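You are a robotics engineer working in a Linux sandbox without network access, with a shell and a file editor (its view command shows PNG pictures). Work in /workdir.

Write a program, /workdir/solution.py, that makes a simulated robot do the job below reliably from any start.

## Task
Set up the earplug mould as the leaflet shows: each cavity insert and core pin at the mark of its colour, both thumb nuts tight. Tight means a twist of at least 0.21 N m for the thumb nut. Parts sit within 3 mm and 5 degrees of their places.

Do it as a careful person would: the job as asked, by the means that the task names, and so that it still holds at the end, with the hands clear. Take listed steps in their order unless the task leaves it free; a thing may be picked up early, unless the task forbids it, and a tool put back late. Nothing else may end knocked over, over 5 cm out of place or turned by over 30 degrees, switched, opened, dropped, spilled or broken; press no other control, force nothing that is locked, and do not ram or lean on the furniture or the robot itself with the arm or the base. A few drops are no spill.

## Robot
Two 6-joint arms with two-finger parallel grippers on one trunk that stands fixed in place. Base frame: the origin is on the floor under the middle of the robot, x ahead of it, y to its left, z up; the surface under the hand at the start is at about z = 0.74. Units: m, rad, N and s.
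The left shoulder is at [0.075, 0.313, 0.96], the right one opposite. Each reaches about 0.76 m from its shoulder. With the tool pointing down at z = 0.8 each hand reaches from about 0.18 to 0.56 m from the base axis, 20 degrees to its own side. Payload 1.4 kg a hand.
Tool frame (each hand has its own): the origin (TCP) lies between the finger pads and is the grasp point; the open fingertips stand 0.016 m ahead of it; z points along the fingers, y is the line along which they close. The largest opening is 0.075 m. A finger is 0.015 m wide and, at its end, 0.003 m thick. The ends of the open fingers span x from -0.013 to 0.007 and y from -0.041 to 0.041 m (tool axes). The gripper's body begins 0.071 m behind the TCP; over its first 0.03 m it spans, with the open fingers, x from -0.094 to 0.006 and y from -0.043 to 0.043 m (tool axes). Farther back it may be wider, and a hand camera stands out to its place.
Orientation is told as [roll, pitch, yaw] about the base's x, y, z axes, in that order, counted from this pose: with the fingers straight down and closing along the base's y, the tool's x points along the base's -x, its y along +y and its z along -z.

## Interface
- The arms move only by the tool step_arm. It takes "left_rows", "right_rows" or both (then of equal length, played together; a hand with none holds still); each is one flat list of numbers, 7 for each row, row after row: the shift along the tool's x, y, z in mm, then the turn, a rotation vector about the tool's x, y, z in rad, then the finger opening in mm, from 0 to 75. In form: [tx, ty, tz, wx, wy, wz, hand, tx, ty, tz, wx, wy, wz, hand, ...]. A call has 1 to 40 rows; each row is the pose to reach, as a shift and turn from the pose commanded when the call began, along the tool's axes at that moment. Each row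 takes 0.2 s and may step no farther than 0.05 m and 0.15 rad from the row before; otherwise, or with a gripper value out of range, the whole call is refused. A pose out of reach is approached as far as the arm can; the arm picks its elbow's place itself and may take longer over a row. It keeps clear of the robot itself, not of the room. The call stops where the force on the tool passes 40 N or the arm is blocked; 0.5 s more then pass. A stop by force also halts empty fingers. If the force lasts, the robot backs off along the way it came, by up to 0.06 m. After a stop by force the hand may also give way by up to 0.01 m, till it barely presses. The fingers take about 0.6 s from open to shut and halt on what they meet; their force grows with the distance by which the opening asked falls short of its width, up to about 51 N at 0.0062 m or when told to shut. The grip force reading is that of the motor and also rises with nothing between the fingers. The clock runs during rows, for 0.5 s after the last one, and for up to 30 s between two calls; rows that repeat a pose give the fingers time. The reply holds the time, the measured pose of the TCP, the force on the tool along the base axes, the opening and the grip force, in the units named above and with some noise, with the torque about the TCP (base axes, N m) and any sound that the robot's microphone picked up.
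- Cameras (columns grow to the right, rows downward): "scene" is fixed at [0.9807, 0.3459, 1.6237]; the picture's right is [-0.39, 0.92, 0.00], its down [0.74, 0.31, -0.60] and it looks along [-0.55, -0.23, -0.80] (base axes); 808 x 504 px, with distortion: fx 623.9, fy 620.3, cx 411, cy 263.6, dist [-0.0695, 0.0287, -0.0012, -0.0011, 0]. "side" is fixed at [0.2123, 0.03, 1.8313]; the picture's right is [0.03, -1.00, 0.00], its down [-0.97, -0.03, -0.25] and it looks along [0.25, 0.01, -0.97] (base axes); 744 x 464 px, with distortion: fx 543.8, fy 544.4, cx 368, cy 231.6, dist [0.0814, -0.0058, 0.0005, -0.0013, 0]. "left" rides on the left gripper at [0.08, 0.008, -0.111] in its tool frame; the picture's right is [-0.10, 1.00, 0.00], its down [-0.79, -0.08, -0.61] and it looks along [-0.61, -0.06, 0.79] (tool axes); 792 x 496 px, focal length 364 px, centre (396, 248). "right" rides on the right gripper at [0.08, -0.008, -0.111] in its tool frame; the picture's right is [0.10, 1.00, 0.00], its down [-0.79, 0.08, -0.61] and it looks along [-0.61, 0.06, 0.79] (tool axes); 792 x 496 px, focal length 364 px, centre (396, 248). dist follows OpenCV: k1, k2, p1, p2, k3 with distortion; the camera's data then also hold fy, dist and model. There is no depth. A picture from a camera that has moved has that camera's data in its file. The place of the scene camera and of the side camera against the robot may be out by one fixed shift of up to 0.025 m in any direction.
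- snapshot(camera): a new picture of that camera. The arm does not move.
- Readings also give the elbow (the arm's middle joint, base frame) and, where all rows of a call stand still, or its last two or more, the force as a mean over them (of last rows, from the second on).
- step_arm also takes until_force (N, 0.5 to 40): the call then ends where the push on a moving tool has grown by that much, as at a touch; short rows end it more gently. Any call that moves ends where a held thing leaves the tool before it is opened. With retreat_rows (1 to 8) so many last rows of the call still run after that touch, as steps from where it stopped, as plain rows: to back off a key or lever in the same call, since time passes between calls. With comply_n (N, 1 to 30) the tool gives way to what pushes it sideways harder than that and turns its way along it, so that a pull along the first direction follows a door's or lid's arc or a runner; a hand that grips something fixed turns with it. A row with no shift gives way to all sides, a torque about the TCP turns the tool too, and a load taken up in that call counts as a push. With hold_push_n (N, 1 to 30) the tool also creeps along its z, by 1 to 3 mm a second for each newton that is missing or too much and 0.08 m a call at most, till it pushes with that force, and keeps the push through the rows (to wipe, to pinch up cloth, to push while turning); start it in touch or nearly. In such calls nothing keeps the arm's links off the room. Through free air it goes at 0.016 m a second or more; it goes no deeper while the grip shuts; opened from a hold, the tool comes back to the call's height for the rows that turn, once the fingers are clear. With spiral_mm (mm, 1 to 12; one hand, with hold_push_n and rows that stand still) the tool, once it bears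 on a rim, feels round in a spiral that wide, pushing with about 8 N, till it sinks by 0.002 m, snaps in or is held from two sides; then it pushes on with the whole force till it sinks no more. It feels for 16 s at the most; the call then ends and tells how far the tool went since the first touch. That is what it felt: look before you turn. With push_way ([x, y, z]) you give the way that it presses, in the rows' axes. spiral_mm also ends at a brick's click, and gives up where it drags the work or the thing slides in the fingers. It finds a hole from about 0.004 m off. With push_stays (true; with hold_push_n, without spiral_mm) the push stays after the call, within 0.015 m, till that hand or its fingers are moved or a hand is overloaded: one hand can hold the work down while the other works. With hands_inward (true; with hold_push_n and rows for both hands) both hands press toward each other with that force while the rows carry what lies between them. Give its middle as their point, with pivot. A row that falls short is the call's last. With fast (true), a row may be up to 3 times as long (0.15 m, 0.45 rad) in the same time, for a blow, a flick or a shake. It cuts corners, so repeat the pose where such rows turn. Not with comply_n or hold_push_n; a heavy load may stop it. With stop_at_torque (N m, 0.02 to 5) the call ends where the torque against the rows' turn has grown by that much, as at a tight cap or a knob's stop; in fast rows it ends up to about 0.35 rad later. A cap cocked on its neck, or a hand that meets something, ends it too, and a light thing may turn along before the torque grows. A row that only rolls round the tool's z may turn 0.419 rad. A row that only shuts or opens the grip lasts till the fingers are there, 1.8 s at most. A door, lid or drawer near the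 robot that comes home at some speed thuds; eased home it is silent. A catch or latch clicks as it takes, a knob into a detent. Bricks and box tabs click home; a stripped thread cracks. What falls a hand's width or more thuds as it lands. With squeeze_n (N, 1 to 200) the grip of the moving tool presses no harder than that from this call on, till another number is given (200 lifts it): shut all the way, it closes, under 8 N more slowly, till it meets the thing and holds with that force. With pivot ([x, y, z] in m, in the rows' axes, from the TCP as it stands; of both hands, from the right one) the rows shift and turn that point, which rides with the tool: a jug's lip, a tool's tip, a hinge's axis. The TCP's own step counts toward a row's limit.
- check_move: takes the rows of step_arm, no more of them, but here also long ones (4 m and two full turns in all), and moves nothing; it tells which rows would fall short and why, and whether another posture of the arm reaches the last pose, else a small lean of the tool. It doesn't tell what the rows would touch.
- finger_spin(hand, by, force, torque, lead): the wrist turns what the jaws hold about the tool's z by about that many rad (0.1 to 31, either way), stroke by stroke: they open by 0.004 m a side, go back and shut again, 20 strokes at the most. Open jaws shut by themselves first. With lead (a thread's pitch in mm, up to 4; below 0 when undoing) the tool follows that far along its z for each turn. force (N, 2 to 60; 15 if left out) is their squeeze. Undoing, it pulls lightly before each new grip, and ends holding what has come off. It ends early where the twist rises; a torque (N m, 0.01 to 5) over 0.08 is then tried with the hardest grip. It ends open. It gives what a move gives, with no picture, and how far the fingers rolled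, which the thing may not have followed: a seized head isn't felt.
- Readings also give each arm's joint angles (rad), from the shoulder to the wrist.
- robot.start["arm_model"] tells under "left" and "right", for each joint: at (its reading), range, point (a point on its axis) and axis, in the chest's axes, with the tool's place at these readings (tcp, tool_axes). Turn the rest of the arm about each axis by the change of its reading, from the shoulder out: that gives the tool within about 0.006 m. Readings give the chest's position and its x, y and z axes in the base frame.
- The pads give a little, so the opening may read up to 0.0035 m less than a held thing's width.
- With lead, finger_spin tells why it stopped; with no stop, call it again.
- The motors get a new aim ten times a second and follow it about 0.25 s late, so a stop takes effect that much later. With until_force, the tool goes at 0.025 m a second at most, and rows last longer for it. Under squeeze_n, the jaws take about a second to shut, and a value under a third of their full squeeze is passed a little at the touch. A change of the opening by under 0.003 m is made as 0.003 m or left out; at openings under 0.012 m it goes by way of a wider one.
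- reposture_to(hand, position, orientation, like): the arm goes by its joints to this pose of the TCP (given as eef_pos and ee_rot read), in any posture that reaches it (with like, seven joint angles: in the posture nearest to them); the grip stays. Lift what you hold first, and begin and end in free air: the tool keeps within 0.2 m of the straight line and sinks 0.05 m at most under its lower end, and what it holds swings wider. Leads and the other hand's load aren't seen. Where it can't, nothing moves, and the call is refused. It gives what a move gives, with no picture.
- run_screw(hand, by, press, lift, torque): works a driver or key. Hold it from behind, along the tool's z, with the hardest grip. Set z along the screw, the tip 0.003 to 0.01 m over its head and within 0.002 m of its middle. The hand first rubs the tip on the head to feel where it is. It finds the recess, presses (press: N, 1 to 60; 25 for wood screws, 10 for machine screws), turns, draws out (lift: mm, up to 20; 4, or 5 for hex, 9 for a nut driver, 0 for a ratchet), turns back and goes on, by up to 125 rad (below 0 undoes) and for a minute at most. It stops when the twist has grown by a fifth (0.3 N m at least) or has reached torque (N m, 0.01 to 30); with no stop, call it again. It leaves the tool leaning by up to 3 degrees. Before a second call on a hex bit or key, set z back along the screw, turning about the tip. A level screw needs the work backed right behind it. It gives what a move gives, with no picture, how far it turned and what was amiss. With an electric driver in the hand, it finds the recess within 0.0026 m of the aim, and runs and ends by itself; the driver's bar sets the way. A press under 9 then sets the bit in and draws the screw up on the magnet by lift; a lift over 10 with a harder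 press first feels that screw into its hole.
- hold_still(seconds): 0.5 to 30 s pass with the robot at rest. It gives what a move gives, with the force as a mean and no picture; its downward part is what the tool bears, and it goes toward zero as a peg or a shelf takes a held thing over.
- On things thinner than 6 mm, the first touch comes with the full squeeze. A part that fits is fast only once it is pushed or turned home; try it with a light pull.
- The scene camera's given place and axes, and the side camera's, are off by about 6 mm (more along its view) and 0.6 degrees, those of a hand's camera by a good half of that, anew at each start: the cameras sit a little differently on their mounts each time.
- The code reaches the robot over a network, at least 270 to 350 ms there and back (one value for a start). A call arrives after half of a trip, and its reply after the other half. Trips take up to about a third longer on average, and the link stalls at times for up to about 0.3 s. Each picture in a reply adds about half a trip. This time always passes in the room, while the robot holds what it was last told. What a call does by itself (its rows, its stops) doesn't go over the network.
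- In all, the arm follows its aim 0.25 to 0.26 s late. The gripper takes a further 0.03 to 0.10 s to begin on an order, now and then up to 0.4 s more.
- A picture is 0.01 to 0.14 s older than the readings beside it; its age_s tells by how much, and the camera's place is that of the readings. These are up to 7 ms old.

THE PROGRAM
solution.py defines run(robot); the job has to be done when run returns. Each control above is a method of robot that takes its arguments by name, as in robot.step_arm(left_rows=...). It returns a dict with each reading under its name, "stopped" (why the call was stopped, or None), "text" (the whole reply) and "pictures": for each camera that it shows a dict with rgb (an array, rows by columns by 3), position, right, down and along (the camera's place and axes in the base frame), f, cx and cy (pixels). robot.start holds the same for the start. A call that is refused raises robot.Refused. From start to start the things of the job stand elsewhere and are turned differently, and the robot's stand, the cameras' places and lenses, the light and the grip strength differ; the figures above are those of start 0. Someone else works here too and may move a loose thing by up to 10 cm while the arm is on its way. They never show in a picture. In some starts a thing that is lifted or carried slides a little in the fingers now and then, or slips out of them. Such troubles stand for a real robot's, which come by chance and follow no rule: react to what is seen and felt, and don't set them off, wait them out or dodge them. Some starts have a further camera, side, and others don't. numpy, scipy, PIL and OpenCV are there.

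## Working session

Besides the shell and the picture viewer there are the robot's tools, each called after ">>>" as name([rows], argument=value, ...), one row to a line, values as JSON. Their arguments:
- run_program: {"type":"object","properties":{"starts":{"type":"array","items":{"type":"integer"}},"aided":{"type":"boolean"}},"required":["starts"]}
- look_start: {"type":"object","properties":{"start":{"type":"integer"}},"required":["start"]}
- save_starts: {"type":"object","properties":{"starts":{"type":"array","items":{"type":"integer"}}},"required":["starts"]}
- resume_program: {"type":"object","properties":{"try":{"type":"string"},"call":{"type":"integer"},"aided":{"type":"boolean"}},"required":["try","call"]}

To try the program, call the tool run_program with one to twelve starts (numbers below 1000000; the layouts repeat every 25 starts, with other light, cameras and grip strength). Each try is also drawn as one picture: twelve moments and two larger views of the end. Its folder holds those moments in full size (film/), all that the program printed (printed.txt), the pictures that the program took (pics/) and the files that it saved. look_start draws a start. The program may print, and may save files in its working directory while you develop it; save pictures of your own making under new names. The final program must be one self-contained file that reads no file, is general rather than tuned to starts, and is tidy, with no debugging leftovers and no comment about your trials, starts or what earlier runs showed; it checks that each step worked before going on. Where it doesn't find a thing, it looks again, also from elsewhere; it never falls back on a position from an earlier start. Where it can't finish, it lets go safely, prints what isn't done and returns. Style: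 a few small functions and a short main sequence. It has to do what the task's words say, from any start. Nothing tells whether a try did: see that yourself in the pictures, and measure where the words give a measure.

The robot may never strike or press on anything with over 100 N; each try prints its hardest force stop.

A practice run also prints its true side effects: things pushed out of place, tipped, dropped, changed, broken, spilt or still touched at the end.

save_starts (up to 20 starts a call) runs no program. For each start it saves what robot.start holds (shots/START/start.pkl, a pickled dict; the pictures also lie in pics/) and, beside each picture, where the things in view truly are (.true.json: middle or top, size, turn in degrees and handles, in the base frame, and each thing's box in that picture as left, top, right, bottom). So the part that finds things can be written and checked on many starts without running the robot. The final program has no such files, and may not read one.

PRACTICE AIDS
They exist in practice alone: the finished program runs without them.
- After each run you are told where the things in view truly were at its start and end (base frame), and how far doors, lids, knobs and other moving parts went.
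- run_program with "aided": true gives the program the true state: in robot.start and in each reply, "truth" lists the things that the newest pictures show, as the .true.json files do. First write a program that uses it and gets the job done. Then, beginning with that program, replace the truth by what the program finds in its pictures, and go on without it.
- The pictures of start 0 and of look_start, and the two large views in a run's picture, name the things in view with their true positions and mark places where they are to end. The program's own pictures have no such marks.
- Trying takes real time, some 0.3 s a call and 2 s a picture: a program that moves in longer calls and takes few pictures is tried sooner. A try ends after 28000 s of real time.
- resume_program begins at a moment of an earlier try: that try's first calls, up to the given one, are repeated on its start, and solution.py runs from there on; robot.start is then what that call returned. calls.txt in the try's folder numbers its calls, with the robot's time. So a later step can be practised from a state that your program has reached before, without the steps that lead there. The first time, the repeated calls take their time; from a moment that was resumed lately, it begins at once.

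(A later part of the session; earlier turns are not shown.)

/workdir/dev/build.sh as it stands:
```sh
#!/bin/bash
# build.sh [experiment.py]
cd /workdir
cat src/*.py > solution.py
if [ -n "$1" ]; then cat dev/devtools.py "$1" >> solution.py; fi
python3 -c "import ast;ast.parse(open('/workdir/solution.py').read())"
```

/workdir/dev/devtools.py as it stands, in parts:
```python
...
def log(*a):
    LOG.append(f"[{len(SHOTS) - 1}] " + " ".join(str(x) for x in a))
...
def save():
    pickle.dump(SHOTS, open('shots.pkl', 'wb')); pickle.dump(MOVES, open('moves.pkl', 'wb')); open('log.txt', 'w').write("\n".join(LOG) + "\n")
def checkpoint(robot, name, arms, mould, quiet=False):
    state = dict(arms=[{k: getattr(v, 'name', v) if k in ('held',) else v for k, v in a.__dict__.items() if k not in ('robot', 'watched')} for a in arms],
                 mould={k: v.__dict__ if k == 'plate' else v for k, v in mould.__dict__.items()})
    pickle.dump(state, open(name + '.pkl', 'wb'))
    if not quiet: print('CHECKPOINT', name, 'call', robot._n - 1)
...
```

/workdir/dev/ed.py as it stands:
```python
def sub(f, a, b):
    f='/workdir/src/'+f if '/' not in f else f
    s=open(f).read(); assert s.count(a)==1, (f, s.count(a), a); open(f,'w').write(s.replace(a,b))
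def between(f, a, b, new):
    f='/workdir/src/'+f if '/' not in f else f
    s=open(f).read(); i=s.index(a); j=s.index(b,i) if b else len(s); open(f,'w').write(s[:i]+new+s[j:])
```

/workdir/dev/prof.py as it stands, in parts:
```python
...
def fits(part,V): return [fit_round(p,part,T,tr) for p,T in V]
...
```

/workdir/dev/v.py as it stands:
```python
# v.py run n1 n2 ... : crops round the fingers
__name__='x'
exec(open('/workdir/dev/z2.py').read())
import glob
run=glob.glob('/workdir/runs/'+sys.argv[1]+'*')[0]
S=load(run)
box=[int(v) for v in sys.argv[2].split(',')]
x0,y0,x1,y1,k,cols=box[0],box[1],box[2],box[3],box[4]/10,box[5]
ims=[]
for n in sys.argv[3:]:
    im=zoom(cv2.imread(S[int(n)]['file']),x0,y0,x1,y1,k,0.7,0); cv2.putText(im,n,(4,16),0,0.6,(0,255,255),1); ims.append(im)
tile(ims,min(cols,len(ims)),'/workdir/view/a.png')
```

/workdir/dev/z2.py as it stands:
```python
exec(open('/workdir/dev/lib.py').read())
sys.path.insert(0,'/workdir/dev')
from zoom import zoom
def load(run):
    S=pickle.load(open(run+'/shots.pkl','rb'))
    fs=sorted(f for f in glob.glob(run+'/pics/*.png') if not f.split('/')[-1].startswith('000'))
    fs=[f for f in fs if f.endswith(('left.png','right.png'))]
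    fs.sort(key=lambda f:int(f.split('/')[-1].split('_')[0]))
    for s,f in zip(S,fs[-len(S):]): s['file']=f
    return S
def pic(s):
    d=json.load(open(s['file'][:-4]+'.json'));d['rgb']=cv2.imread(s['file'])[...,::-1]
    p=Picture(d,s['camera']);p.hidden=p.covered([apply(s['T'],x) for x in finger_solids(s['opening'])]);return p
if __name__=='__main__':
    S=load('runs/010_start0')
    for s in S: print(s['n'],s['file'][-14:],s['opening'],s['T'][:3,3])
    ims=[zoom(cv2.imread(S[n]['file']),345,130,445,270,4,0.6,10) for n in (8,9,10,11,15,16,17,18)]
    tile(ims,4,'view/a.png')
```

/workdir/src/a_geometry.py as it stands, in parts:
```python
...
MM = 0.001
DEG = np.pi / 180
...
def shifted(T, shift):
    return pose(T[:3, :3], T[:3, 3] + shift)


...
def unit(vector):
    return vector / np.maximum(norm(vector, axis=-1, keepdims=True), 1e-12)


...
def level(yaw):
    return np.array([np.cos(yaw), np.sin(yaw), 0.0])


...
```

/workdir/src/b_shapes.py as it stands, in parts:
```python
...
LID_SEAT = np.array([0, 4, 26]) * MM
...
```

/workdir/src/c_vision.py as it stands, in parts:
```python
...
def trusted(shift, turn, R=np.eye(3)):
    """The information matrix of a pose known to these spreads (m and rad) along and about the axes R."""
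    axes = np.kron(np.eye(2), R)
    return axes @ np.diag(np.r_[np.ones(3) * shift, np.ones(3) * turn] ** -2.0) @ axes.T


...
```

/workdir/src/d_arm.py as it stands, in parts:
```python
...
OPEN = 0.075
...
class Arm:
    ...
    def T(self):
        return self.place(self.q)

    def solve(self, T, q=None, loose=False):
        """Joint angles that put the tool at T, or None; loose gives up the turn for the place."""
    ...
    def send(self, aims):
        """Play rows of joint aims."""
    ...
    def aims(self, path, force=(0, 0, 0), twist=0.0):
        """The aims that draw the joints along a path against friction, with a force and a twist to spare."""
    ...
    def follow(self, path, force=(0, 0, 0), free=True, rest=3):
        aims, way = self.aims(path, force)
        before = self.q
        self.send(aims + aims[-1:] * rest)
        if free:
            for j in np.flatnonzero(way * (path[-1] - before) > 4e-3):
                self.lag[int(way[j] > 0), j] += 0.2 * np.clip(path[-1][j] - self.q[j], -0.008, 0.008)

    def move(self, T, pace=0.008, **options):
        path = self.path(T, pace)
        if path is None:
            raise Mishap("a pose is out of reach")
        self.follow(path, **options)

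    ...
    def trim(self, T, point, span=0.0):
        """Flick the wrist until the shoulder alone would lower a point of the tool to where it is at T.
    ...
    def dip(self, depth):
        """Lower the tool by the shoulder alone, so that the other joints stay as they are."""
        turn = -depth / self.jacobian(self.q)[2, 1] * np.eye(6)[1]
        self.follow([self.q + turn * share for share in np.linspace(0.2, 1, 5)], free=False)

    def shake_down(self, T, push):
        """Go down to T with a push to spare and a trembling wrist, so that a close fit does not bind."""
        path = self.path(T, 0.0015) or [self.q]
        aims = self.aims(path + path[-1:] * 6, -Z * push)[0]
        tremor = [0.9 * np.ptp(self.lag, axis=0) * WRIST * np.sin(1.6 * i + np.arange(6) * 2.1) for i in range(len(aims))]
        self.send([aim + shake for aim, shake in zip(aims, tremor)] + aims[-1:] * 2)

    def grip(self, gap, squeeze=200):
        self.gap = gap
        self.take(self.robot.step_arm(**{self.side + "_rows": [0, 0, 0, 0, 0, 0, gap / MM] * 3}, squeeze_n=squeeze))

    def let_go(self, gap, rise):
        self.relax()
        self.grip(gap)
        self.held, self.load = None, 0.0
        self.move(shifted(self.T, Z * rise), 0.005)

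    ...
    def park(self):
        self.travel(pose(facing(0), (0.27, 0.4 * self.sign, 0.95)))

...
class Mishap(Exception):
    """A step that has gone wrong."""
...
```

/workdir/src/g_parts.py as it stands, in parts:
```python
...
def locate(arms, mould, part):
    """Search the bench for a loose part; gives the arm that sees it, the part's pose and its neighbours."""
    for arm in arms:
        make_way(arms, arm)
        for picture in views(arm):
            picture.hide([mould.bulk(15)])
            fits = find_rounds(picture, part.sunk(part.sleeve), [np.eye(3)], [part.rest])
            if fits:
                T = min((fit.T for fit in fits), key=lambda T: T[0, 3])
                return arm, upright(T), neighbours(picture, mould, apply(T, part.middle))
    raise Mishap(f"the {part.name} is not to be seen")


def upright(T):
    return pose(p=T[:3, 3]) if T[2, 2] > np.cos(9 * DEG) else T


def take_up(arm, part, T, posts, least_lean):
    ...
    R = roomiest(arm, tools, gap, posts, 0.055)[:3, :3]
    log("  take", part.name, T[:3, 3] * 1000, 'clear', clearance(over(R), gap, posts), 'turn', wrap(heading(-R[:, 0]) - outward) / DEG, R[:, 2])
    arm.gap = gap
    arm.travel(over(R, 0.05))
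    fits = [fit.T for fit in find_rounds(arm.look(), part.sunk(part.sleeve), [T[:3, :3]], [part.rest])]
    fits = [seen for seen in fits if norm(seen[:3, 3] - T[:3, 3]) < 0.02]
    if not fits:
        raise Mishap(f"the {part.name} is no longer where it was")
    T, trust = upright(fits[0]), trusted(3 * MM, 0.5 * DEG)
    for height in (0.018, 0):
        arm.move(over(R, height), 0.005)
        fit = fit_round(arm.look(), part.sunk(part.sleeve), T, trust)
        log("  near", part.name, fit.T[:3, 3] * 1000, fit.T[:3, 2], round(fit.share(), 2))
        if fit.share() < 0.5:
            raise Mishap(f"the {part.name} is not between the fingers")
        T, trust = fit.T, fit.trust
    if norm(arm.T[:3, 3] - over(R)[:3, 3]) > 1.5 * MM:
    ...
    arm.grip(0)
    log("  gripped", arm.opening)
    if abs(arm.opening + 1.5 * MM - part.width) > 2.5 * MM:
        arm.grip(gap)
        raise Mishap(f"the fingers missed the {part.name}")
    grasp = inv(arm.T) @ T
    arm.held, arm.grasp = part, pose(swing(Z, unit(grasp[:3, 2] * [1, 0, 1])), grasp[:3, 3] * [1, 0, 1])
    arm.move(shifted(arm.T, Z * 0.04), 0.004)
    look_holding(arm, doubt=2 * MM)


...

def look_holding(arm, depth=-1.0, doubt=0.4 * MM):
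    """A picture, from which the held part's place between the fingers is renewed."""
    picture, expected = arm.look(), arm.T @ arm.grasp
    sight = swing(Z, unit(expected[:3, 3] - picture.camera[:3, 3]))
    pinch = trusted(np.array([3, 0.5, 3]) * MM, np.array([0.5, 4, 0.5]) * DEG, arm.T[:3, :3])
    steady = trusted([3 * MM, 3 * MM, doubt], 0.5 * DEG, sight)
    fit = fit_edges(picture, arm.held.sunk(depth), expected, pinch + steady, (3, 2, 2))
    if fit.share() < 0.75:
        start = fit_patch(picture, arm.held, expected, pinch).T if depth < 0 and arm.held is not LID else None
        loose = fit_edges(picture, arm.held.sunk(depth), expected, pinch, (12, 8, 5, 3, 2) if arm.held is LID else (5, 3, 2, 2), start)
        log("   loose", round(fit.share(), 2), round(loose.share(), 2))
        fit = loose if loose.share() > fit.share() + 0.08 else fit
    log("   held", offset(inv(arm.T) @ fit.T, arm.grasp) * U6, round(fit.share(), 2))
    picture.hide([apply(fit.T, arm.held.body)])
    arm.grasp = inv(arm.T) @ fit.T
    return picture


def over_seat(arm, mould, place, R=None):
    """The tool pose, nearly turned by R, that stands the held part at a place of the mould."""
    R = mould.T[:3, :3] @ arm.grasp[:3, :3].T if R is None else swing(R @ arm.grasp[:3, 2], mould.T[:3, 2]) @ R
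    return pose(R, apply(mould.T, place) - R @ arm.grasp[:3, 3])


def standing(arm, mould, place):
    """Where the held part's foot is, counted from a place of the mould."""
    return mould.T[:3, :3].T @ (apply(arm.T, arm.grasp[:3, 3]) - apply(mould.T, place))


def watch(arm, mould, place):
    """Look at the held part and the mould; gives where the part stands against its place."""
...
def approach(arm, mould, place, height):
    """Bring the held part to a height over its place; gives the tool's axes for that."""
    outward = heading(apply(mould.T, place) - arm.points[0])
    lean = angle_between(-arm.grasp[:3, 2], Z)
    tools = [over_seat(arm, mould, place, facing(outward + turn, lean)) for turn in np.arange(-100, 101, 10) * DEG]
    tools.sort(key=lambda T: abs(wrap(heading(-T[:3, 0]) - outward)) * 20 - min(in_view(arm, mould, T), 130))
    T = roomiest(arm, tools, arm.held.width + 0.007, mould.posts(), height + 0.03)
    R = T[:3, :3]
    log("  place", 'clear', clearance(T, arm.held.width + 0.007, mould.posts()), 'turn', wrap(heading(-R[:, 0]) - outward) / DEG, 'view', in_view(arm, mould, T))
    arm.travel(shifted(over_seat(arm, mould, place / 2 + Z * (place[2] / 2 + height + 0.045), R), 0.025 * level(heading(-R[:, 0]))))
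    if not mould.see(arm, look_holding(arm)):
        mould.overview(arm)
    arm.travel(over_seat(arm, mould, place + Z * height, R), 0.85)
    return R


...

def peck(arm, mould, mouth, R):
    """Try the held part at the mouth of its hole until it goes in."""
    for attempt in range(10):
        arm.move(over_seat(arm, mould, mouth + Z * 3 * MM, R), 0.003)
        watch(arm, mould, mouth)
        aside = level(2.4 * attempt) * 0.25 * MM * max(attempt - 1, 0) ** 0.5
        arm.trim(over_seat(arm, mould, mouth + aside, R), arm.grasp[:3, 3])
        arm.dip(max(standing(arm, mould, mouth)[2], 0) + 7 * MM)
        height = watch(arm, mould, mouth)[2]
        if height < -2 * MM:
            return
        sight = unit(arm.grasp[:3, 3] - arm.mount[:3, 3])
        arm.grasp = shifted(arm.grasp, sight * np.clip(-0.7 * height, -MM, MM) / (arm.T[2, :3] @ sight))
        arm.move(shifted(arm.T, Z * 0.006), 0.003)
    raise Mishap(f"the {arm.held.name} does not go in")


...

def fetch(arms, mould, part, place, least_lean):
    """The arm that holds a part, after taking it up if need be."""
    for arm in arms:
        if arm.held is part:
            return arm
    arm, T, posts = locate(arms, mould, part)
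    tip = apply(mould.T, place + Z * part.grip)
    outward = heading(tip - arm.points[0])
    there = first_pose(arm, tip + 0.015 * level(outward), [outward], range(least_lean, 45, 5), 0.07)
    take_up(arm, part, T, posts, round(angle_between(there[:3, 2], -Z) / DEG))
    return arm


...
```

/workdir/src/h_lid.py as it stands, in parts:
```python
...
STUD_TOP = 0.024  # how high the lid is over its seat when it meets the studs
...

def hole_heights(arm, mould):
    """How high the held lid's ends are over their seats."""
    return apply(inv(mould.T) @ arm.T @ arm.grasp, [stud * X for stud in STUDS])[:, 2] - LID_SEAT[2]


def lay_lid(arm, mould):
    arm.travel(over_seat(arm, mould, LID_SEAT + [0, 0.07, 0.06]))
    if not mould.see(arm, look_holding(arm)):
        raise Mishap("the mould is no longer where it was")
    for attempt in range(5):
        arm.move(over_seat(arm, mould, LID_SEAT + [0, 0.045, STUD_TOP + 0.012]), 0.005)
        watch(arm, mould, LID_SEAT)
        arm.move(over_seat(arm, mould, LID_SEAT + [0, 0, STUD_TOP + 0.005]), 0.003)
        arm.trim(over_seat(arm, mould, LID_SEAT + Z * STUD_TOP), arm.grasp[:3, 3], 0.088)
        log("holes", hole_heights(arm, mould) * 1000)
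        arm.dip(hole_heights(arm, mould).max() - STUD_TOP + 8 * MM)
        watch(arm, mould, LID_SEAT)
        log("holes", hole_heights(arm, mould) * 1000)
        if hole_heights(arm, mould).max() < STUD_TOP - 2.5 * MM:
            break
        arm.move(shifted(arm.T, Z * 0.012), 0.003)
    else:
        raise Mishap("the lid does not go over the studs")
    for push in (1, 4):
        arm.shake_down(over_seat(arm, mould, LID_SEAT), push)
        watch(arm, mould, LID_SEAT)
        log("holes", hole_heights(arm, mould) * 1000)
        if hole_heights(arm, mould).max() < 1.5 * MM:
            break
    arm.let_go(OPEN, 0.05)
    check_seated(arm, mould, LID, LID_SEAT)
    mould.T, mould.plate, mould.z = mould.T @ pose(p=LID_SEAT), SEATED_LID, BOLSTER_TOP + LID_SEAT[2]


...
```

```bash
cd /workdir
python3 - <<'EOF'
exec(open('dev/ed.py').read())
between('d_arm.py','    def shake_down(','    def grip(','''    def bear(self, T, forces):
        """Strain toward T, with one of these forces to spare in each row."""
        path = [self.solve(T, self.q, loose=True)]
        self.send([self.aims(path, force)[0][0] for force in forces])

''')
between('g_parts.py','def peck(','def fetch(','''def seek(arm, mould, mouth):
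    """Slide the held part about on the rim of its hole; True once it has dropped in."""
    effort = 1.5
    for count in range(20):
        at = standing(arm, mould, mouth)
        log("   seek", at * 1000, round(effort, 1))
        if at[2] < -4 * MM:
            return True
        goal = level(2.4 * count) * 0.35 * MM * count ** 0.5
        way = unit((goal - at) * [1, 1, 0])
        shove = mould.T[:3, :3] @ way * effort
        arm.bear(shifted(arm.T, -Z * 2 * MM), [shove * share - Z * 2.5 for share in (0.4, 0.7, 0.85, 1, 1)])
        short = (goal - standing(arm, mould, mouth)) @ way + 0.5 * MM
        effort = np.clip(effort + 300 * np.clip(short, -2 * MM, 2 * MM), 0.5, 6)
    return False


def work_down(arm, mould, place, R):
    """Press the held part down its close fit, swaying it so that it does not bind; True once it is home."""
    home = over_seat(arm, mould, place - Z * 2 * MM, R)
    arm.follow(arm.path(home, 0.002) or [arm.q], free=False)
    for count in range(10):
        before = standing(arm, mould, place)[2]
        sway = level(1.1 * count) * min(3 + count, 6)
        arm.bear(home, [sway * np.sin(turn * np.pi / 4) - Z * min(2 + count, 7) for turn in range(1, 9)])
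        height = standing(arm, mould, place)[2]
        log("   down", before * 1000, height * 1000)
        if height < 3 * MM and before - height < 0.4 * MM:
            return True
    return False


def touch_down(arm, mould, mouth, R):
    """Stand the held part on the mouth of its hole; the touch tells how far from the camera the part is."""
    arm.move(over_seat(arm, mould, mouth + Z * 3 * MM, R), 0.003)
    watch(arm, mould, mouth)
    arm.trim(over_seat(arm, mould, mouth, R), arm.grasp[:3, 3])
    arm.dip(max(standing(arm, mould, mouth)[2], 0) + 6 * MM)
    height = watch(arm, mould, mouth)[2]
    if height > -3 * MM:
        sight = unit(arm.grasp[:3, 3] - arm.mount[:3, 3])
        arm.grasp = shifted(arm.grasp, sight * np.clip(-height, -3 * MM, 2 * MM) / (arm.T[2, :3] @ sight))


def set_in(arm, mould, place, entry):
    """Lower the held part to its place; it is a close fit from the height entry over that."""
    mouth = place + Z * entry
    R = approach(arm, mould, place, entry + 0.02)
    for _ in range(3):
        watch(arm, mould, place)
        arm.move(over_seat(arm, mould, mouth + Z * 0.007, R), 0.003)
        watch(arm, mould, place)
        touch_down(arm, mould, mouth, R)
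        if seek(arm, mould, mouth) and work_down(arm, mould, place, R):
            return
        arm.move(shifted(arm.T, Z * (0.015 - standing(arm, mould, mouth)[2])), 0.003)
    raise Mishap(f"the {arm.held.name} does not go in")


''')
sub('g_parts.py','T, trust = upright(fits[0]), trusted(3 * MM, 0.5 * DEG)','T, trust = upright(fits[0]), trusted(np.array([3, 3, 1]) * MM, 0.5 * DEG)')
sub('g_parts.py','    look_holding(arm, doubt=2 * MM)\n','    look_holding(arm)\n')
sub('g_parts.py','def look_holding(arm, depth=-1.0, doubt=0.4 * MM):','def look_holding(arm, depth=-1.0):')
sub('g_parts.py','trusted([3 * MM, 3 * MM, doubt], 0.5 * DEG, sight)','trusted(np.array([3, 3, 0.3]) * MM, 0.5 * DEG, sight)')
between('h_lid.py','    for attempt in range(5):','    arm.let_go(OPEN','''    mouth = LID_SEAT + Z * STUD_TOP
    for _ in range(4):
        arm.move(over_seat(arm, mould, mouth + [0, 0.045, 0.012]), 0.005)
        watch(arm, mould, LID_SEAT)
        arm.move(over_seat(arm, mould, mouth + Z * 0.005), 0.003)
        arm.trim(over_seat(arm, mould, mouth), arm.grasp[:3, 3], 0.088)
        arm.dip(max(standing(arm, mould, mouth)[2], 0) + 8 * MM)
        if seek(arm, mould, mouth) and work_down(arm, mould, LID_SEAT, None):
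            break
        arm.move(shifted(arm.T, Z * (0.012 - standing(arm, mould, mouth)[2])), 0.003)
    else:
        raise Mishap("the lid does not go down over the studs")
''')
between('h_lid.py','def hole_heights(','def lay_lid(','')
sub('z_main.py','''    for arm in arms:
        arm.park()
''','''    for arm in arms:
        persist(arm.park, arms)
''')
EOF
cat > exp/full.py <<'EOF'
_persist = persist
def persist(step, arms):
    robot = arms[0].robot
    if hasattr(step, 'func'):
        log("STEP", step.func.__name__, getattr(step.args[2], 'name', '') if len(step.args) > 2 else '', 'call', robot._n - 1)
        checkpoint(robot, 'c%d' % (robot._n - 1), arms, step.args[1], quiet=True)
    return _persist(step, arms)
_run = run
def run(robot):
    try: _run(robot)
    finally: save()
EOF
dev/build.sh exp/full.py
```

```text
(no output)
```

>>> run_program(starts=[1,4,3])

```text
start 1: the program ran to its end; ended at 1567 s after 747 calls; force stops 0; side effects: none; picture: runs/037_start1/film.png
truly, at the start (base frame, m): mould bolster middle [0.47, -0.013, 0.773], turned 40.0 degrees; cavity insert middle [0.459, 0.212, 0.758], turned -86.0 degrees; core pin middle [0.58, 0.204, 0.764], turned -86.0 degrees; cavity insert middle [0.453, 0.308, 0.758], turned -86.0 degrees; core pin middle [0.535, 0.201, 0.764], turned -86.0 degrees; cavity insert middle [0.462, 0.165, 0.758], turned -86.0 degrees; core pin middle [0.575, 0.284, 0.764], turned -86.0 degrees; cavity insert middle [0.456, 0.26, 0.758], turned -86.0 degrees; core pin middle [0.53, 0.281, 0.764], turned -86.0 degrees; mould lid plate middle [0.569, -0.244, 0.761], turned -91.0 degrees; filling nozzle middle [0.469, -0.242, 0.76], turned -91.0 degrees; thumb nut middle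 [0.47, -0.182, 0.752], turned -91.0 degrees; thumb nut middle [0.443, -0.333, 0.752], turned 15.0 degrees; plate tray middle [0.519, -0.243, 0.748], turned -91.0 degrees; insert tray middle [0.513, 0.24, 0.754], turned -86.0 degrees
truly, at the end (base frame, m): mould bolster middle [0.361, -0.087, 0.773], turned 44.0 degrees; cavity insert middle [0.328, -0.122, 0.768], turned 169.0 degrees; core pin middle [0.328, -0.123, 0.788], turned -139.0 degrees; cavity insert middle [0.351, -0.1, 0.768], turned 169.0 degrees; core pin middle [0.358, -0.099, 0.798], turned -84.0 degrees; cavity insert middle [0.374, -0.078, 0.768], turned -60.0 degrees; core pin middle [0.374, -0.077, 0.788], turned -63.0 degrees; cavity insert middle [0.397, -0.055, 0.768], turned 145.0 degrees; core pin middle [0.572, -0.171, 0.752], turned 91.0 degrees; mould lid plate middle [0.358, -0.084, 0.787], turned 44.0 degrees; filling nozzle middle [0.469, -0.242, 0.76], turned -91.0 degrees; thumb nut middle [0.421, -0.023, 0.8], turned -138.0 degrees; thumb nut middle [0.295, -0.146, 0.8], turned 83.0 degrees; plate tray middle [0.519, -0.243, 0.748], turned -91.0 degrees; insert tray middle [0.513, 0.24, 0.754], turned -86.0 degrees
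trouble: the right arm stopped in row 2 (right hand): the arm was blocked; the commanded pose is now the measured one
trouble: the red insert is no longer where it was
thumb nut tight: the wrist reads 0.39 N m
thumb nut tight: the wrist reads 0.38 N m
trouble: the left arm stopped in row 5 (left hand): the held thing left the tool; the commanded pose is now the measured one
trouble: a place is out of reach
trouble: a place is out of reach
trouble: a place is out of reach
trouble: a place is out of reach
not done: purple pin, nozzle

start 4: the program ran to its end; ended at 1702 s after 808 calls; force stops 0; side effects: none; picture: runs/037_start4/film.png
truly, at the start (base frame, m): mould bolster middle [0.548, 0.047, 0.773], turned -97.0 degrees; cavity insert middle [0.465, 0.261, 0.758], turned -90.0 degrees; core pin middle [0.585, 0.245, 0.764], turned -90.0 degrees; cavity insert middle [0.465, 0.357, 0.758], turned -90.0 degrees; core pin middle [0.54, 0.245, 0.764], turned -90.0 degrees; cavity insert middle [0.465, 0.213, 0.758], turned -90.0 degrees; core pin middle [0.585, 0.325, 0.764], turned -90.0 degrees; cavity insert middle [0.465, 0.309, 0.758], turned -90.0 degrees; core pin middle [0.54, 0.325, 0.764], turned -90.0 degrees; mould lid plate middle [0.57, -0.215, 0.761], turned -90.0 degrees; filling nozzle middle [0.47, -0.215, 0.76], turned -90.0 degrees; thumb nut middle [0.47, -0.155, 0.752], turned -90.0 degrees; thumb nut middle [0.489, -0.336, 0.75], turned -119.0 degrees; plate tray middle [0.52, -0.215, 0.748], turned -90.0 degrees; insert tray middle [0.52, 0.285, 0.754], turned -90.0 degrees
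truly, at the end (base frame, m): mould bolster middle [0.351, -0.066, 0.773], turned -129.0 degrees; cavity insert middle [0.379, -0.028, 0.768], turned -102.0 degrees; core pin middle [0.38, -0.027, 0.788], turned -109.0 degrees; cavity insert middle [0.359, -0.053, 0.768], turned 171.0 degrees; core pin middle [0.36, -0.052, 0.788], turned -44.0 degrees; cavity insert middle [0.339, -0.077, 0.768], turned -172.0 degrees; core pin middle [0.34, -0.077, 0.788], turned -107.0 degrees; cavity insert middle [0.32, -0.103, 0.768], turned 161.0 degrees; core pin middle [0.32, -0.103, 0.788], turned -151.0 degrees; mould lid plate middle [0.354, -0.068, 0.787], turned -129.0 degrees; filling nozzle middle [0.367, -0.079, 0.798], turned -138.0 degrees; thumb nut middle [0.409, 0.0, 0.8], turned -139.0 degrees; thumb nut middle [0.299, -0.138, 0.8], turned -126.0 degrees; insert tray middle [0.52, 0.285, 0.754], turned -90.0 degrees; plate tray middle [0.52, -0.215, 0.748], turned -90.0 degrees
thumb nut tight: the wrist reads 0.43 N m
thumb nut tight: the wrist reads 0.42 N m
the mould is set up

start 3: the program ran to its end; ended at 1649 s after 734 calls; force stops 0; side effects: none; picture: runs/037_start3/film.png
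truly, at the start (base frame, m): mould bolster middle [0.462, -0.029, 0.773], turned -126.0 degrees; cavity insert middle [0.46, 0.216, 0.758], turned -95.0 degrees; core pin middle [0.578, 0.19, 0.764], turned -95.0 degrees; cavity insert middle [0.467, 0.312, 0.758], turned -95.0 degrees; core pin middle [0.533, 0.194, 0.764], turned -95.0 degrees; cavity insert middle [0.456, 0.168, 0.758], turned -95.0 degrees; core pin middle [0.584, 0.27, 0.764], turned -95.0 degrees; cavity insert middle [0.464, 0.264, 0.758], turned -95.0 degrees; core pin middle [0.54, 0.274, 0.764], turned -95.0 degrees; mould lid plate middle [0.57, -0.265, 0.761], turned -90.0 degrees; filling nozzle middle [0.47, -0.265, 0.76], turned -90.0 degrees; thumb nut middle [0.47, -0.205, 0.752], turned -90.0 degrees; thumb nut middle [0.317, -0.31, 0.748], turned -39.0 degrees; plate tray middle [0.52, -0.265, 0.748], turned -90.0 degrees; insert tray middle [0.516, 0.235, 0.754], turned -95.0 degrees
truly, at the end (base frame, m): mould bolster middle [0.345, -0.095, 0.773], turned -132.0 degrees; cavity insert middle [0.376, -0.058, 0.768], turned -130.0 degrees; core pin middle [0.578, 0.19, 0.764], turned -95.0 degrees; cavity insert middle [0.354, -0.082, 0.768], turned 129.0 degrees; core pin middle [0.533, 0.194, 0.764], turned -95.0 degrees; cavity insert middle [0.333, -0.105, 0.768], turned -34.0 degrees; core pin middle [0.584, 0.27, 0.764], turned -95.0 degrees; cavity insert middle [0.311, -0.129, 0.768], turned 139.0 degrees; core pin middle [0.54, 0.274, 0.764], turned -95.0 degrees; mould lid plate middle [0.348, -0.098, 0.787], turned -132.0 degrees; filling nozzle middle [0.47, -0.265, 0.76], turned -90.0 degrees; thumb nut middle [0.407, -0.033, 0.8], turned -38.0 degrees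; thumb nut middle [0.288, -0.163, 0.8], turned -54.0 degrees; insert tray middle [0.516, 0.235, 0.754], turned -95.0 degrees; plate tray middle [0.52, -0.265, 0.748], turned -90.0 degrees
trouble: the right arm stopped in row 2 (right hand): the arm was blocked; the commanded pose is now the measured one
trouble: the right arm stopped in row 2 (right hand): the arm was blocked; the commanded pose is now the measured one
trouble: the purple insert is no longer where it was
thumb nut tight: the wrist reads 0.40 N m
trouble: the right arm stopped in row 1 (right hand): the held thing left the tool; the commanded pose is now the measured one
trouble: the thumb nut is not to be seen
trouble: the thumb nut is not to be seen
trouble: the thumb nut is not to be seen
trouble: the thumb nut is not to be seen
not done: second thumb nut, green pin, blue pin, red pin, purple pin, nozzle
```

View /workdir/runs/037_start4/film.png

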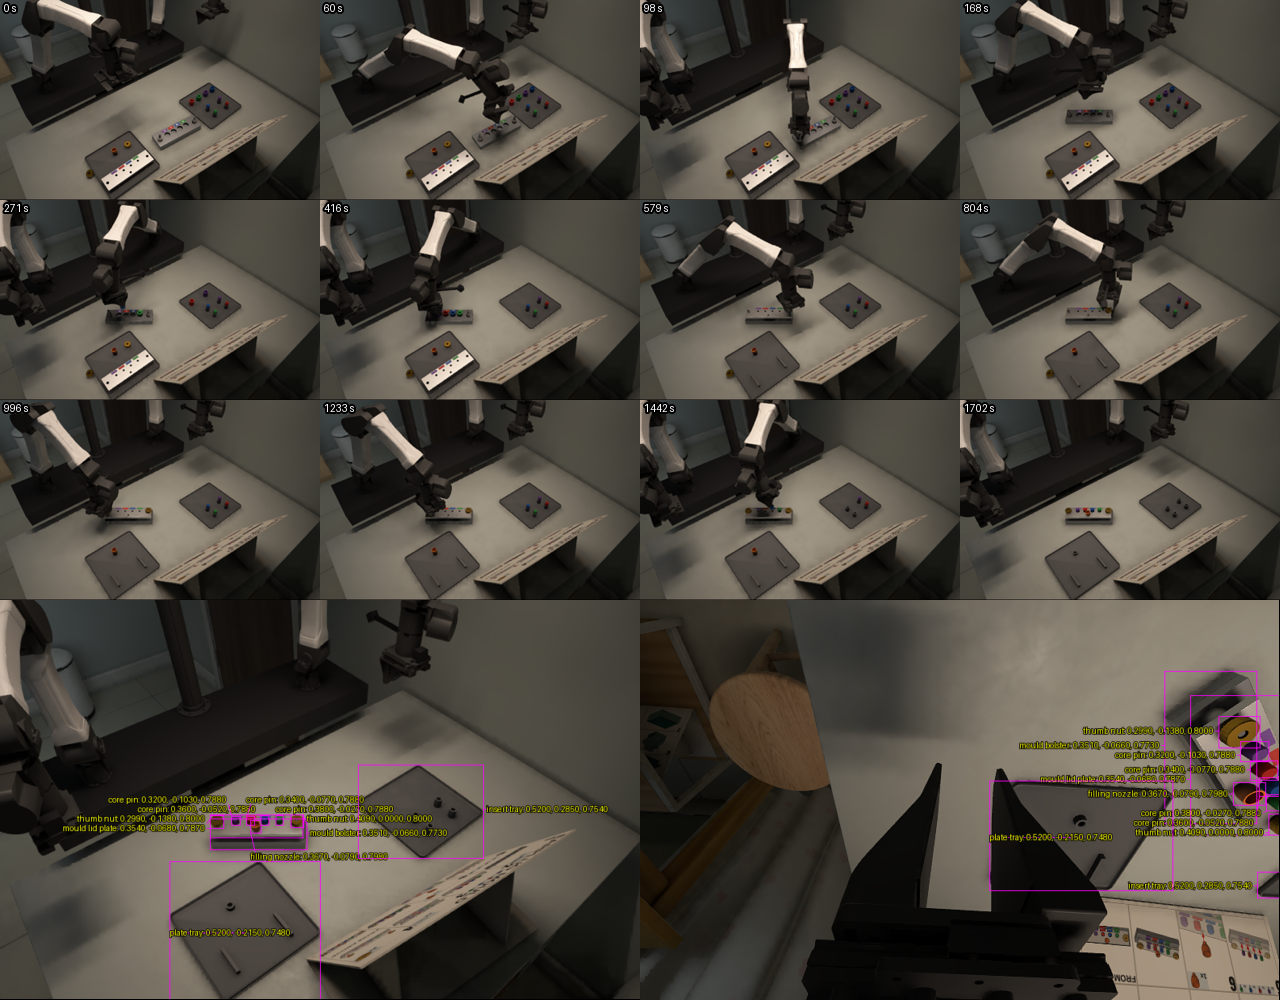

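```bash
cd /workdir && cp solution.py dev/sol_037.py; awk '/STEP fit_part blue pin/,/STEP fit_part red pin/' runs/037_start1/log.txt | cut -c1-130 | grep -v "track\|learn"; awk '/STEP fit_part purple pin/,0' runs/037_start1/log.txt | cut -c1-170 | head -20; grep -B12 "STOP.*left the tool" runs/037_start3/log.txt | cut -c1-200
```

```text
[129] STEP fit_part blue pin call 565
[131]   take blue pin [540.9  198.69 746.54] clear 0.037790027880213975 turn 0.0 [ 0.41 -0.09 -0.91]
[133]   near blue pin [533.7  199.43 749.07] [ 0. -0.  1.] 0.79
[134]   near blue pin [535.14 198.67 747.06] [ 0. -0.  1.] 0.68
[134]   gripped 0.014
[135]    loose 0.62 0.96
[135]    held [-3.82 -0.06  4.94  0.11  0.92 -0.06] 0.96
[135]   place clear 0.004402733004585491 turn 69.77413859796103 view 112
[136]    held [ 0.11  0.01  0.12  0.03  0.14 -0.01] 1.0
[137]    held [ 0.04 -0.08  0.07  0.04  0.18 -0.02] 1.0
[137]   at [-1.4  -1.1  47.13]
[138]    held [-0.03  0.01  0.05  0.06  0.09 -0.03] 1.0
[138]   at [ 0.1   2.31 25.75]
[139]    held [ 0.06  0.04  0.05  0.05  0.12 -0.03] 1.0
[139]   at [-0.52 -1.54  2.85]
[139]    trim 8 [0.17 0.14 0.01]
[140]    held [ 0.01  0.02  0.03  0.04  0.12 -0.02] 1.0
[140]   at [-0.18 -1.05  2.42]
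[140]    seek [ 2.54 -2.71  0.01] 1.5
[140]    seek [ 2.57 -2.31 -0.5 ] 2.1
[140]    seek [ 1.88 -2.16 -0.55] 2.7
[140]    seek [ 1.21 -1.89 -0.61] 3.3
[140]    seek [ 1.55 -0.61 -0.69] 3.9
[140]    seek [ 0.1  -1.72 -0.71] 4.4
[140]    seek [ 1.84  0.33 -0.94] 4.2
[140]    seek [-1.47 -1.32 -1.02] 4.1
[140]    seek [ 0.99 -0.15 -0.75] 3.8
[140]    seek [ 0.78  0.73 -1.29] 3.8
[140]    seek [-1.54 -1.35 -1.31] 3.7
[140]    seek [ 0.75 -1.6  -0.9 ] 3.8
[140]    seek [ 0.98  0.3  -1.17] 4.2
[140]    seek [-1.25 -2.06 -0.66] 4.1
[140]    seek [ 1.05 -0.54 -0.82] 4.4
[140]    seek [-1.69 -0.16 -1.5 ] 4.6
[140]    seek [  7.85 -12.51  -0.06] 4.0
[140]    seek [  7.43 -10.91  -0.86] 4.6
[140]    seek [ 4.93 -9.73 -1.32] 5.2
[140]    seek [-4.51 -0.19 -8.1 ] 4.6
[140]    down 6.896729010862054 -1.9328578405290489
[140]    down -1.9328578405290489 -1.777652422217525
[141]  seated [-0.03  0.09 -0.44 -0.45 -0.18 -0.  ] 0.59
[141] STEP fit_part red pin call 623
[153] STEP fit_part purple pin call 660
[155]   take purple pin [531.05 278.69 748.87] clear 0.2625763423030342 turn 0.0 [ 0.42 -0.02 -0.91]
[157]   near purple pin [529.06 278.42 748.46] [0. 0. 1.] 0.63
[158]   near purple pin [529.28 278.36 748.06] [-0. -0.  1.] 0.65
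[158]   gripped 0.0129
[159]    loose 0.52 0.92
[159]    held [-2.9   0.23  5.91  0.08  1.7  -0.04] 0.92
[159]   place clear 0.005531692984587666 turn 0.007460047433857837 view 183
[160]    held [-0.28  0.2  -0.01  0.01 -0.01 -0.  ] 1.0
[160]    learn 13 1.1 [ 0.13 -0.05  0.41  0.1   0.4  -1.86] [  0.02 -12.76  -4.05 -29.63  -6.89  49.02]
[161]    held [-0.08  0.01  0.08  0.   -0.04 -0.  ] 0.96
[161]    track [-1.3  -1.73  0.32  0.08  0.12 -0.11] 0.77 195
[161]   at [ 4.23  0.25 41.86]
[162]    held [ 0.    0.12  0.07 -0.   -0.1   0.  ] 0.96
[162]    track [-0.41 -0.33 -0.21 -0.13  0.03 -0.24] 0.73 181
[162]   at [-0.81  0.34 28.59]
[163]    held [-0.11 -0.17  0.03 -0.04  0.04  0.02] 1.0
[163]    track [-0.18  0.13 -0.51  0.    0.03 -0.08] 0.76 170
[163]   at [-0.92  0.35  2.27]
[163]    trim 7 [0.04 0.27 0.01]
[125]   nut [0.36 0.42 1.04] 0.74 [0.84 0.38 2.54]
[125]    twist 0.15
[125]    twist 0.11
[125]    twist 0.05
[125]    twist 0.17
[125]    twist 0.12
[125]    twist 0.14
[125]    tighten 24.2 0.39
[125]    tighten 25.1 0.37
[125]    tighten 25.2 0.37
[125]    tighten 25.0 0.34
[125]    tighten 22.1 0.36
[125] STOP stopped in row 1 (right hand): the held thing left the tool; the commanded pose is now the measured one 0.0 [ 0.3  -0.18  0.82] []
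```

```bash
cd /workdir && awk '/STEP fit_part purple pin/,0' runs/037_start1/log.txt | cut -c1-170 | sed -n 21,40p; python3 dev/v.py 037_start1 280,90,520,300,12,4 133 134 135 138 140 141 147 152 158 159 163 164
```

```text
[164]    held [-0.01  0.03  0.08  0.02  0.04 -0.01] 0.96
[164]    track [ 0.52  0.58 -0.37  0.12 -0.09  0.  ] 0.69 166
[164]   at [-0.48 -0.72  2.1 ]
[164]    seek [-0.65 -3.4   0.01] 1.5
[164]    seek [-0.65 -3.11 -0.34] 2.1
[164]    seek [-0.65 -3.1  -0.35] 2.7
[164]    seek [-0.65 -3.09 -0.35] 3.3
[164]    seek [-0.6  -2.79 -0.6 ] 3.9
[164]    seek [-0.64 -2.55 -0.69] 4.5
[164]    seek [-0.61 -2.39 -0.73] 5.1
[164] STOP stopped in row 5 (left hand): the held thing left the tool; the commanded pose is now the measured one 0.0 [ 0.36 -0.02  0.81] []
[164] TROUBLE the left arm stopped in row 5 (left hand): the held thing left the tool; the commanded pose is now the measured one
[164] STOP lost its load 0.0 [ 0.36 -0.02  0.81] []
[165] TROUBLE a place is out of reach
[166] TROUBLE a place is out of reach
[167] TROUBLE a place is out of reach
[168] TROUBLE a place is out of reach
```

View /workdir/view/a.png

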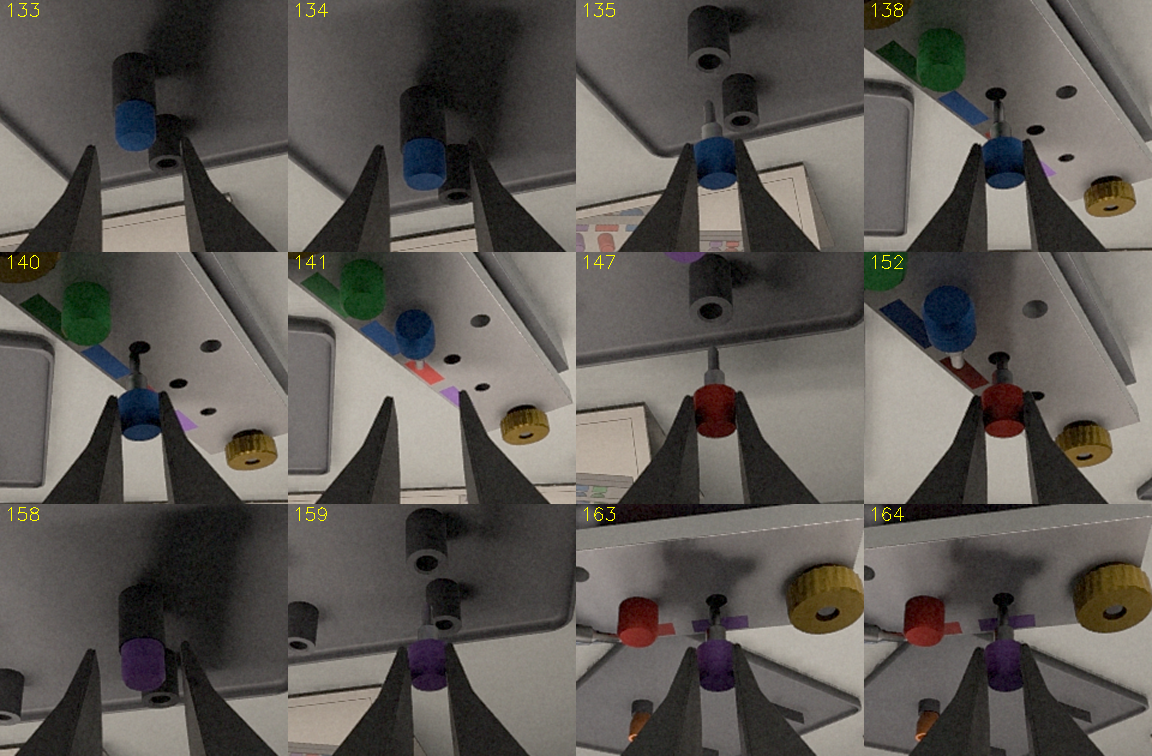

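```bash
cd /workdir && cat > dev/sm.py <<'EOF'
import re,sys,glob
for run in sorted(sum((glob.glob('/workdir/runs/'+a+'*') for a in sys.argv[1:]),[])):
    print(run.split('/')[-1])
    for blk in open(run+'/log.txt').read().split('STEP')[1:]:
        L=blk.split('\n'); g=lambda k:[l.split(k)[1] for l in L if k in l]
        f=lambda s:[float(x) for x in re.findall(r'-?\d+\.?\d*(?:e-?\d+)?',s)]
        if not g('gripped'): 
            if g('TROUBLE'): print('  ',L[0][:22],g('TROUBLE')[0][:70])
            continue
        held=[f(s) for s in g(' held ') if '[' in s]
        print('  %-22s'%L[0].replace('fit_part ','').replace('call ','')[:22],'stereo',[round(f(s)[0],1) for s in g(' stereo ')],'near',[f(s)[-1] for s in g(' near ')][-1:],'open',[round(f(s)[0]*1000,1) for s in g('gripped')],
          'jump %.1f'%max([sum(x*x for x in h[:3])**.5 for h in held]+[0]),'min %.2f'%min([h[-1] for h in held]+[1]),'touch',[round(f(s)[0],1) for s in g(' touch ')],'seek',len(g(' seek ')),'down',len(g(' down ')),[round(f(s)[1],1) for s in g(' down ')][-1:],
          'seated',[(round(f(s)[2],1),f(s)[-1]) for s in g(' seated ')],*(['TR',[t[:50] for t in g('TROUBLE')][:2]] if g('TROUBLE') else []))
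EOF
python3 dev/sm.py 037 | cut -c1-210; awk '/STEP fit_nut/,/STEP fit_part/' runs/037_start3/log.txt | grep -v "track\|held\|loose\|learn\|twist\|seek" | cut -c1-120 | tail -48
```

```text
037_start1
    bring_near  call 25  the right arm stopped in row 2 (right hand): the arm was blocked; the
   green insert 62       stereo [] near [0.86] open [22.2] jump 0.2 min 0.91 touch [] seek 2 down 1 [-0.1] seated [(-0.1, 0.92)]
   blue insert 99        stereo [] near [0.84] open [22.6] jump 2.8 min 0.87 touch [] seek 6 down 3 [-0.7] seated [(1.1, 0.96)]
   red insert 135        stereo [] near [0.88] open [22.6] jump 0.3 min 0.80 touch [] seek 4 down 2 [-0.3] seated [(0.3, 0.89)] TR [' the red insert is no longer where it was']
   purple insert 179     stereo [] near [0.87] open [22.6] jump 0.2 min 0.75 touch [] seek 2 down 1 [0.1] seated [(0.2, 0.93)]
   fit_lid  210          stereo [] near [] open [55.8] jump 0.3 min 0.62 touch [] seek 1 down 1 [-0.6] seated [(0.0, 0.99)]
   fit_nut  242          stereo [] near [0.69] open [26.5] jump 1.7 min 0.72 touch [] seek 8 down 1 [0.5] seated []
   fit_nut  395          stereo [] near [0.82] open [26.1] jump 0.2 min 0.76 touch [] seek 1 down 1 [1.4] seated []
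   green pin 528         stereo [] near [0.51] open [14.0] jump 6.8 min 0.97 touch [] seek 2 down 3 [-0.7] seated [(0.3, 0.79)]
   blue pin 565          stereo [] near [0.68] open [14.0] jump 6.2 min 0.96 touch [] seek 20 down 2 [-1.8] seated [(-0.4, 0.59)]
   red pin 623           stereo [] near [0.78] open [14.0] jump 3.8 min 1.00 touch [] seek 2 down 2 [-0.8] seated [(0.3, 0.77)]
   purple pin 660        stereo [] near [0.65] open [12.9] jump 6.6 min 0.81 touch [] seek 7 down 0 [] seated [] TR [' the left arm stopped in row 5 (left hand): the he', ' a place is out of reach']
037_start3
    bring_near  call 25  the right arm stopped in row 2 (right hand): the arm was blocked; the
   green insert 79       stereo [] near [0.89] open [22.7] jump 0.2 min 0.82 touch [] seek 2 down 3 [0.7] seated [(0.5, 0.85)]
   blue insert 115       stereo [] near [0.85] open [22.7] jump 0.2 min 0.96 touch [] seek 2 down 2 [0.8] seated [(1.3, 0.82)]
   red insert 148        stereo [] near [0.81] open [22.3] jump 0.3 min 0.87 touch [] seek 3 down 1 [-0.2] seated [(1.2, 0.86)]
   purple insert 185     stereo [] near [0.88] open [22.3] jump 0.4 min 0.88 touch [] seek 3 down 3 [-0.3] seated [(-0.0, 0.93)] TR [' the purple insert is no longer where it was']
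   fit_lid  234          stereo [] near [] open [55.8] jump 0.6 min 0.73 touch [] seek 1 down 2 [-0.4] seated [(-0.1, 0.98)]
   fit_nut  267          stereo [] near [0.84] open [26.3] jump 2.0 min 0.75 touch [] seek 8 down 2 [1.6] seated []
   fit_nut  389          stereo [] near [0.86] open [26.6] jump 0.4 min 0.82 touch [] seek 1 down 1 [2.1] seated [] TR [' the right arm stopped in row 1 (right hand): the ', ' the thumb nut is not to be seen']
037_start4
   green insert 77       stereo [] near [0.86] open [22.7] jump 4.4 min 0.87 touch [] seek 3 down 2 [0.5] seated [(0.1, 0.9)]
   blue insert 115       stereo [] near [0.95] open [22.4] jump 0.2 min 0.84 touch [] seek 2 down 1 [0.4] seated [(0.7, 0.75)]
   red insert 149        stereo [] near [0.87] open [22.4] jump 0.2 min 0.88 touch [] seek 2 down 1 [0.2] seated [(0.2, 0.73)]
   purple insert 182     stereo [] near [0.82] open [22.7] jump 1.0 min 0.85 touch [] seek 9 down 2 [-0.1] seated [(0.1, 0.84)]
   fit_lid  227          stereo [] near [] open [55.9] jump 1.5 min 0.72 touch [] seek 1 down 2 [-0.0] seated [(0.2, 0.99)]
   fit_nut  261          stereo [] near [0.77] open [26.5] jump 0.8 min 0.76 touch [] seek 1 down 2 [1.1] seated []
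   fit_nut  428          stereo [] near [0.78] open [27.0] jump 0.4 min 0.74 touch [] seek 8 down 2 [0.3] seated []
   green pin 611         stereo [] near [0.8] open [14.0] jump 3.4 min 0.93 touch [] seek 1 down 2 [-0.3] seated [(0.3, 0.82)]
   blue pin 651          stereo [] near [0.68] open [13.8] jump 4.7 min 0.81 touch [] seek 1 down 1 [0.9] seated [(0.4, 0.77)]
   red pin 691           stereo [] near [0.79] open [14.3] jump 0.6 min 0.93 touch [] seek 1 down 2 [-0.3] seated [(0.2, 0.69)]
   purple pin 729        stereo [] near [0.81] open [14.3] jump 0.5 min 0.96 touch [] seek 1 down 2 [0.1] seated [(0.4, 0.77)]
   nozzle 763            stereo [] near [0.86] open [18.4] jump 3.0 min 0.56 touch [] seek 10 down 2 [-2.0] seated [(-1.4, 0.8)]
[110]   at [ 3.36  2.09 24.49]
[111]   at [ 1.59 -1.53 12.9 ]
[112]   at [1.25 0.56 1.45]
[112]    trim 8 [0.25 0.14 0.  ]
[113]   at [ 1.43 -1.48 -4.35]
[113]    down 2.169441298100252 2.0681898465662947
[114]   nut [0.64 0.26 8.13] 0.85 [-0.85  1.26 -0.44]
[115]   nut [0.43 0.37 7.58] 0.8 [0.19 0.84 3.2 ]
[116]   nut [0.49 0.39 7.03] 0.7 [1.33 0.75 1.82]
[117]   nut [0.41 0.53 6.47] 0.76 [-0.01  0.9   2.69]
[118]   nut [0.39 0.47 5.7 ] 0.73 [1.06 1.23 3.06]
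[119]   nut [0.29 0.52 5.15] 0.7 [0.2  1.01 2.73]
[120]   nut [0.31 0.43 4.36] 0.72 [0.7  0.7  3.09]
[121]   nut [0.33 0.39 3.73] 0.73 [0.54 0.7  3.01]
[122]   nut [0.42 0.28 2.93] 0.73 [1.03 1.1  2.32]
[122]    tighten 46.4 0.08
[122]    tighten 47.1 0.07
[122]    tighten 52.0 0.12
[122]    tighten 49.5 0.09
[122]    tighten 41.7 0.08
[122]    tighten 45.5 0.08
[122]    tighten 45.4 0.09
[122]    tighten 46.0 0.07
[122]    tighten 40.8 0.08
[122]    tighten 39.4 0.08
[123]   nut [0.36 0.41 2.45] 0.73 [0.63 0.21 2.81]
[123]    tighten 52.9 0.06
[124]   nut [0.32 0.35 1.56] 0.71 [-0.34  0.6   2.64]
[124]    tighten 51.3 0.08
[124]    tighten 50.8 0.05
[124]    tighten 51.2 0.08
[124]    tighten 46.3 0.1
[124]    tighten 48.0 0.1
[124]    tighten 43.4 0.11
[124]    tighten 42.1 0.09
[124]    tighten 45.3 0.05
[124]    tighten 45.3 0.09
[124]    tighten 40.3 0.05
[125]   nut [0.36 0.42 1.04] 0.74 [0.84 0.38 2.54]
[125]    tighten 24.2 0.39
[125]    tighten 25.1 0.37
[125]    tighten 25.2 0.37
[125]    tighten 25.0 0.34
[125]    tighten 22.1 0.36
[141] TROUBLE the thumb nut is not to be seen
[157] TROUBLE the thumb nut is not to be seen
[173] TROUBLE the thumb nut is not to be seen
[189] TROUBLE the thumb nut is not to be seen
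```

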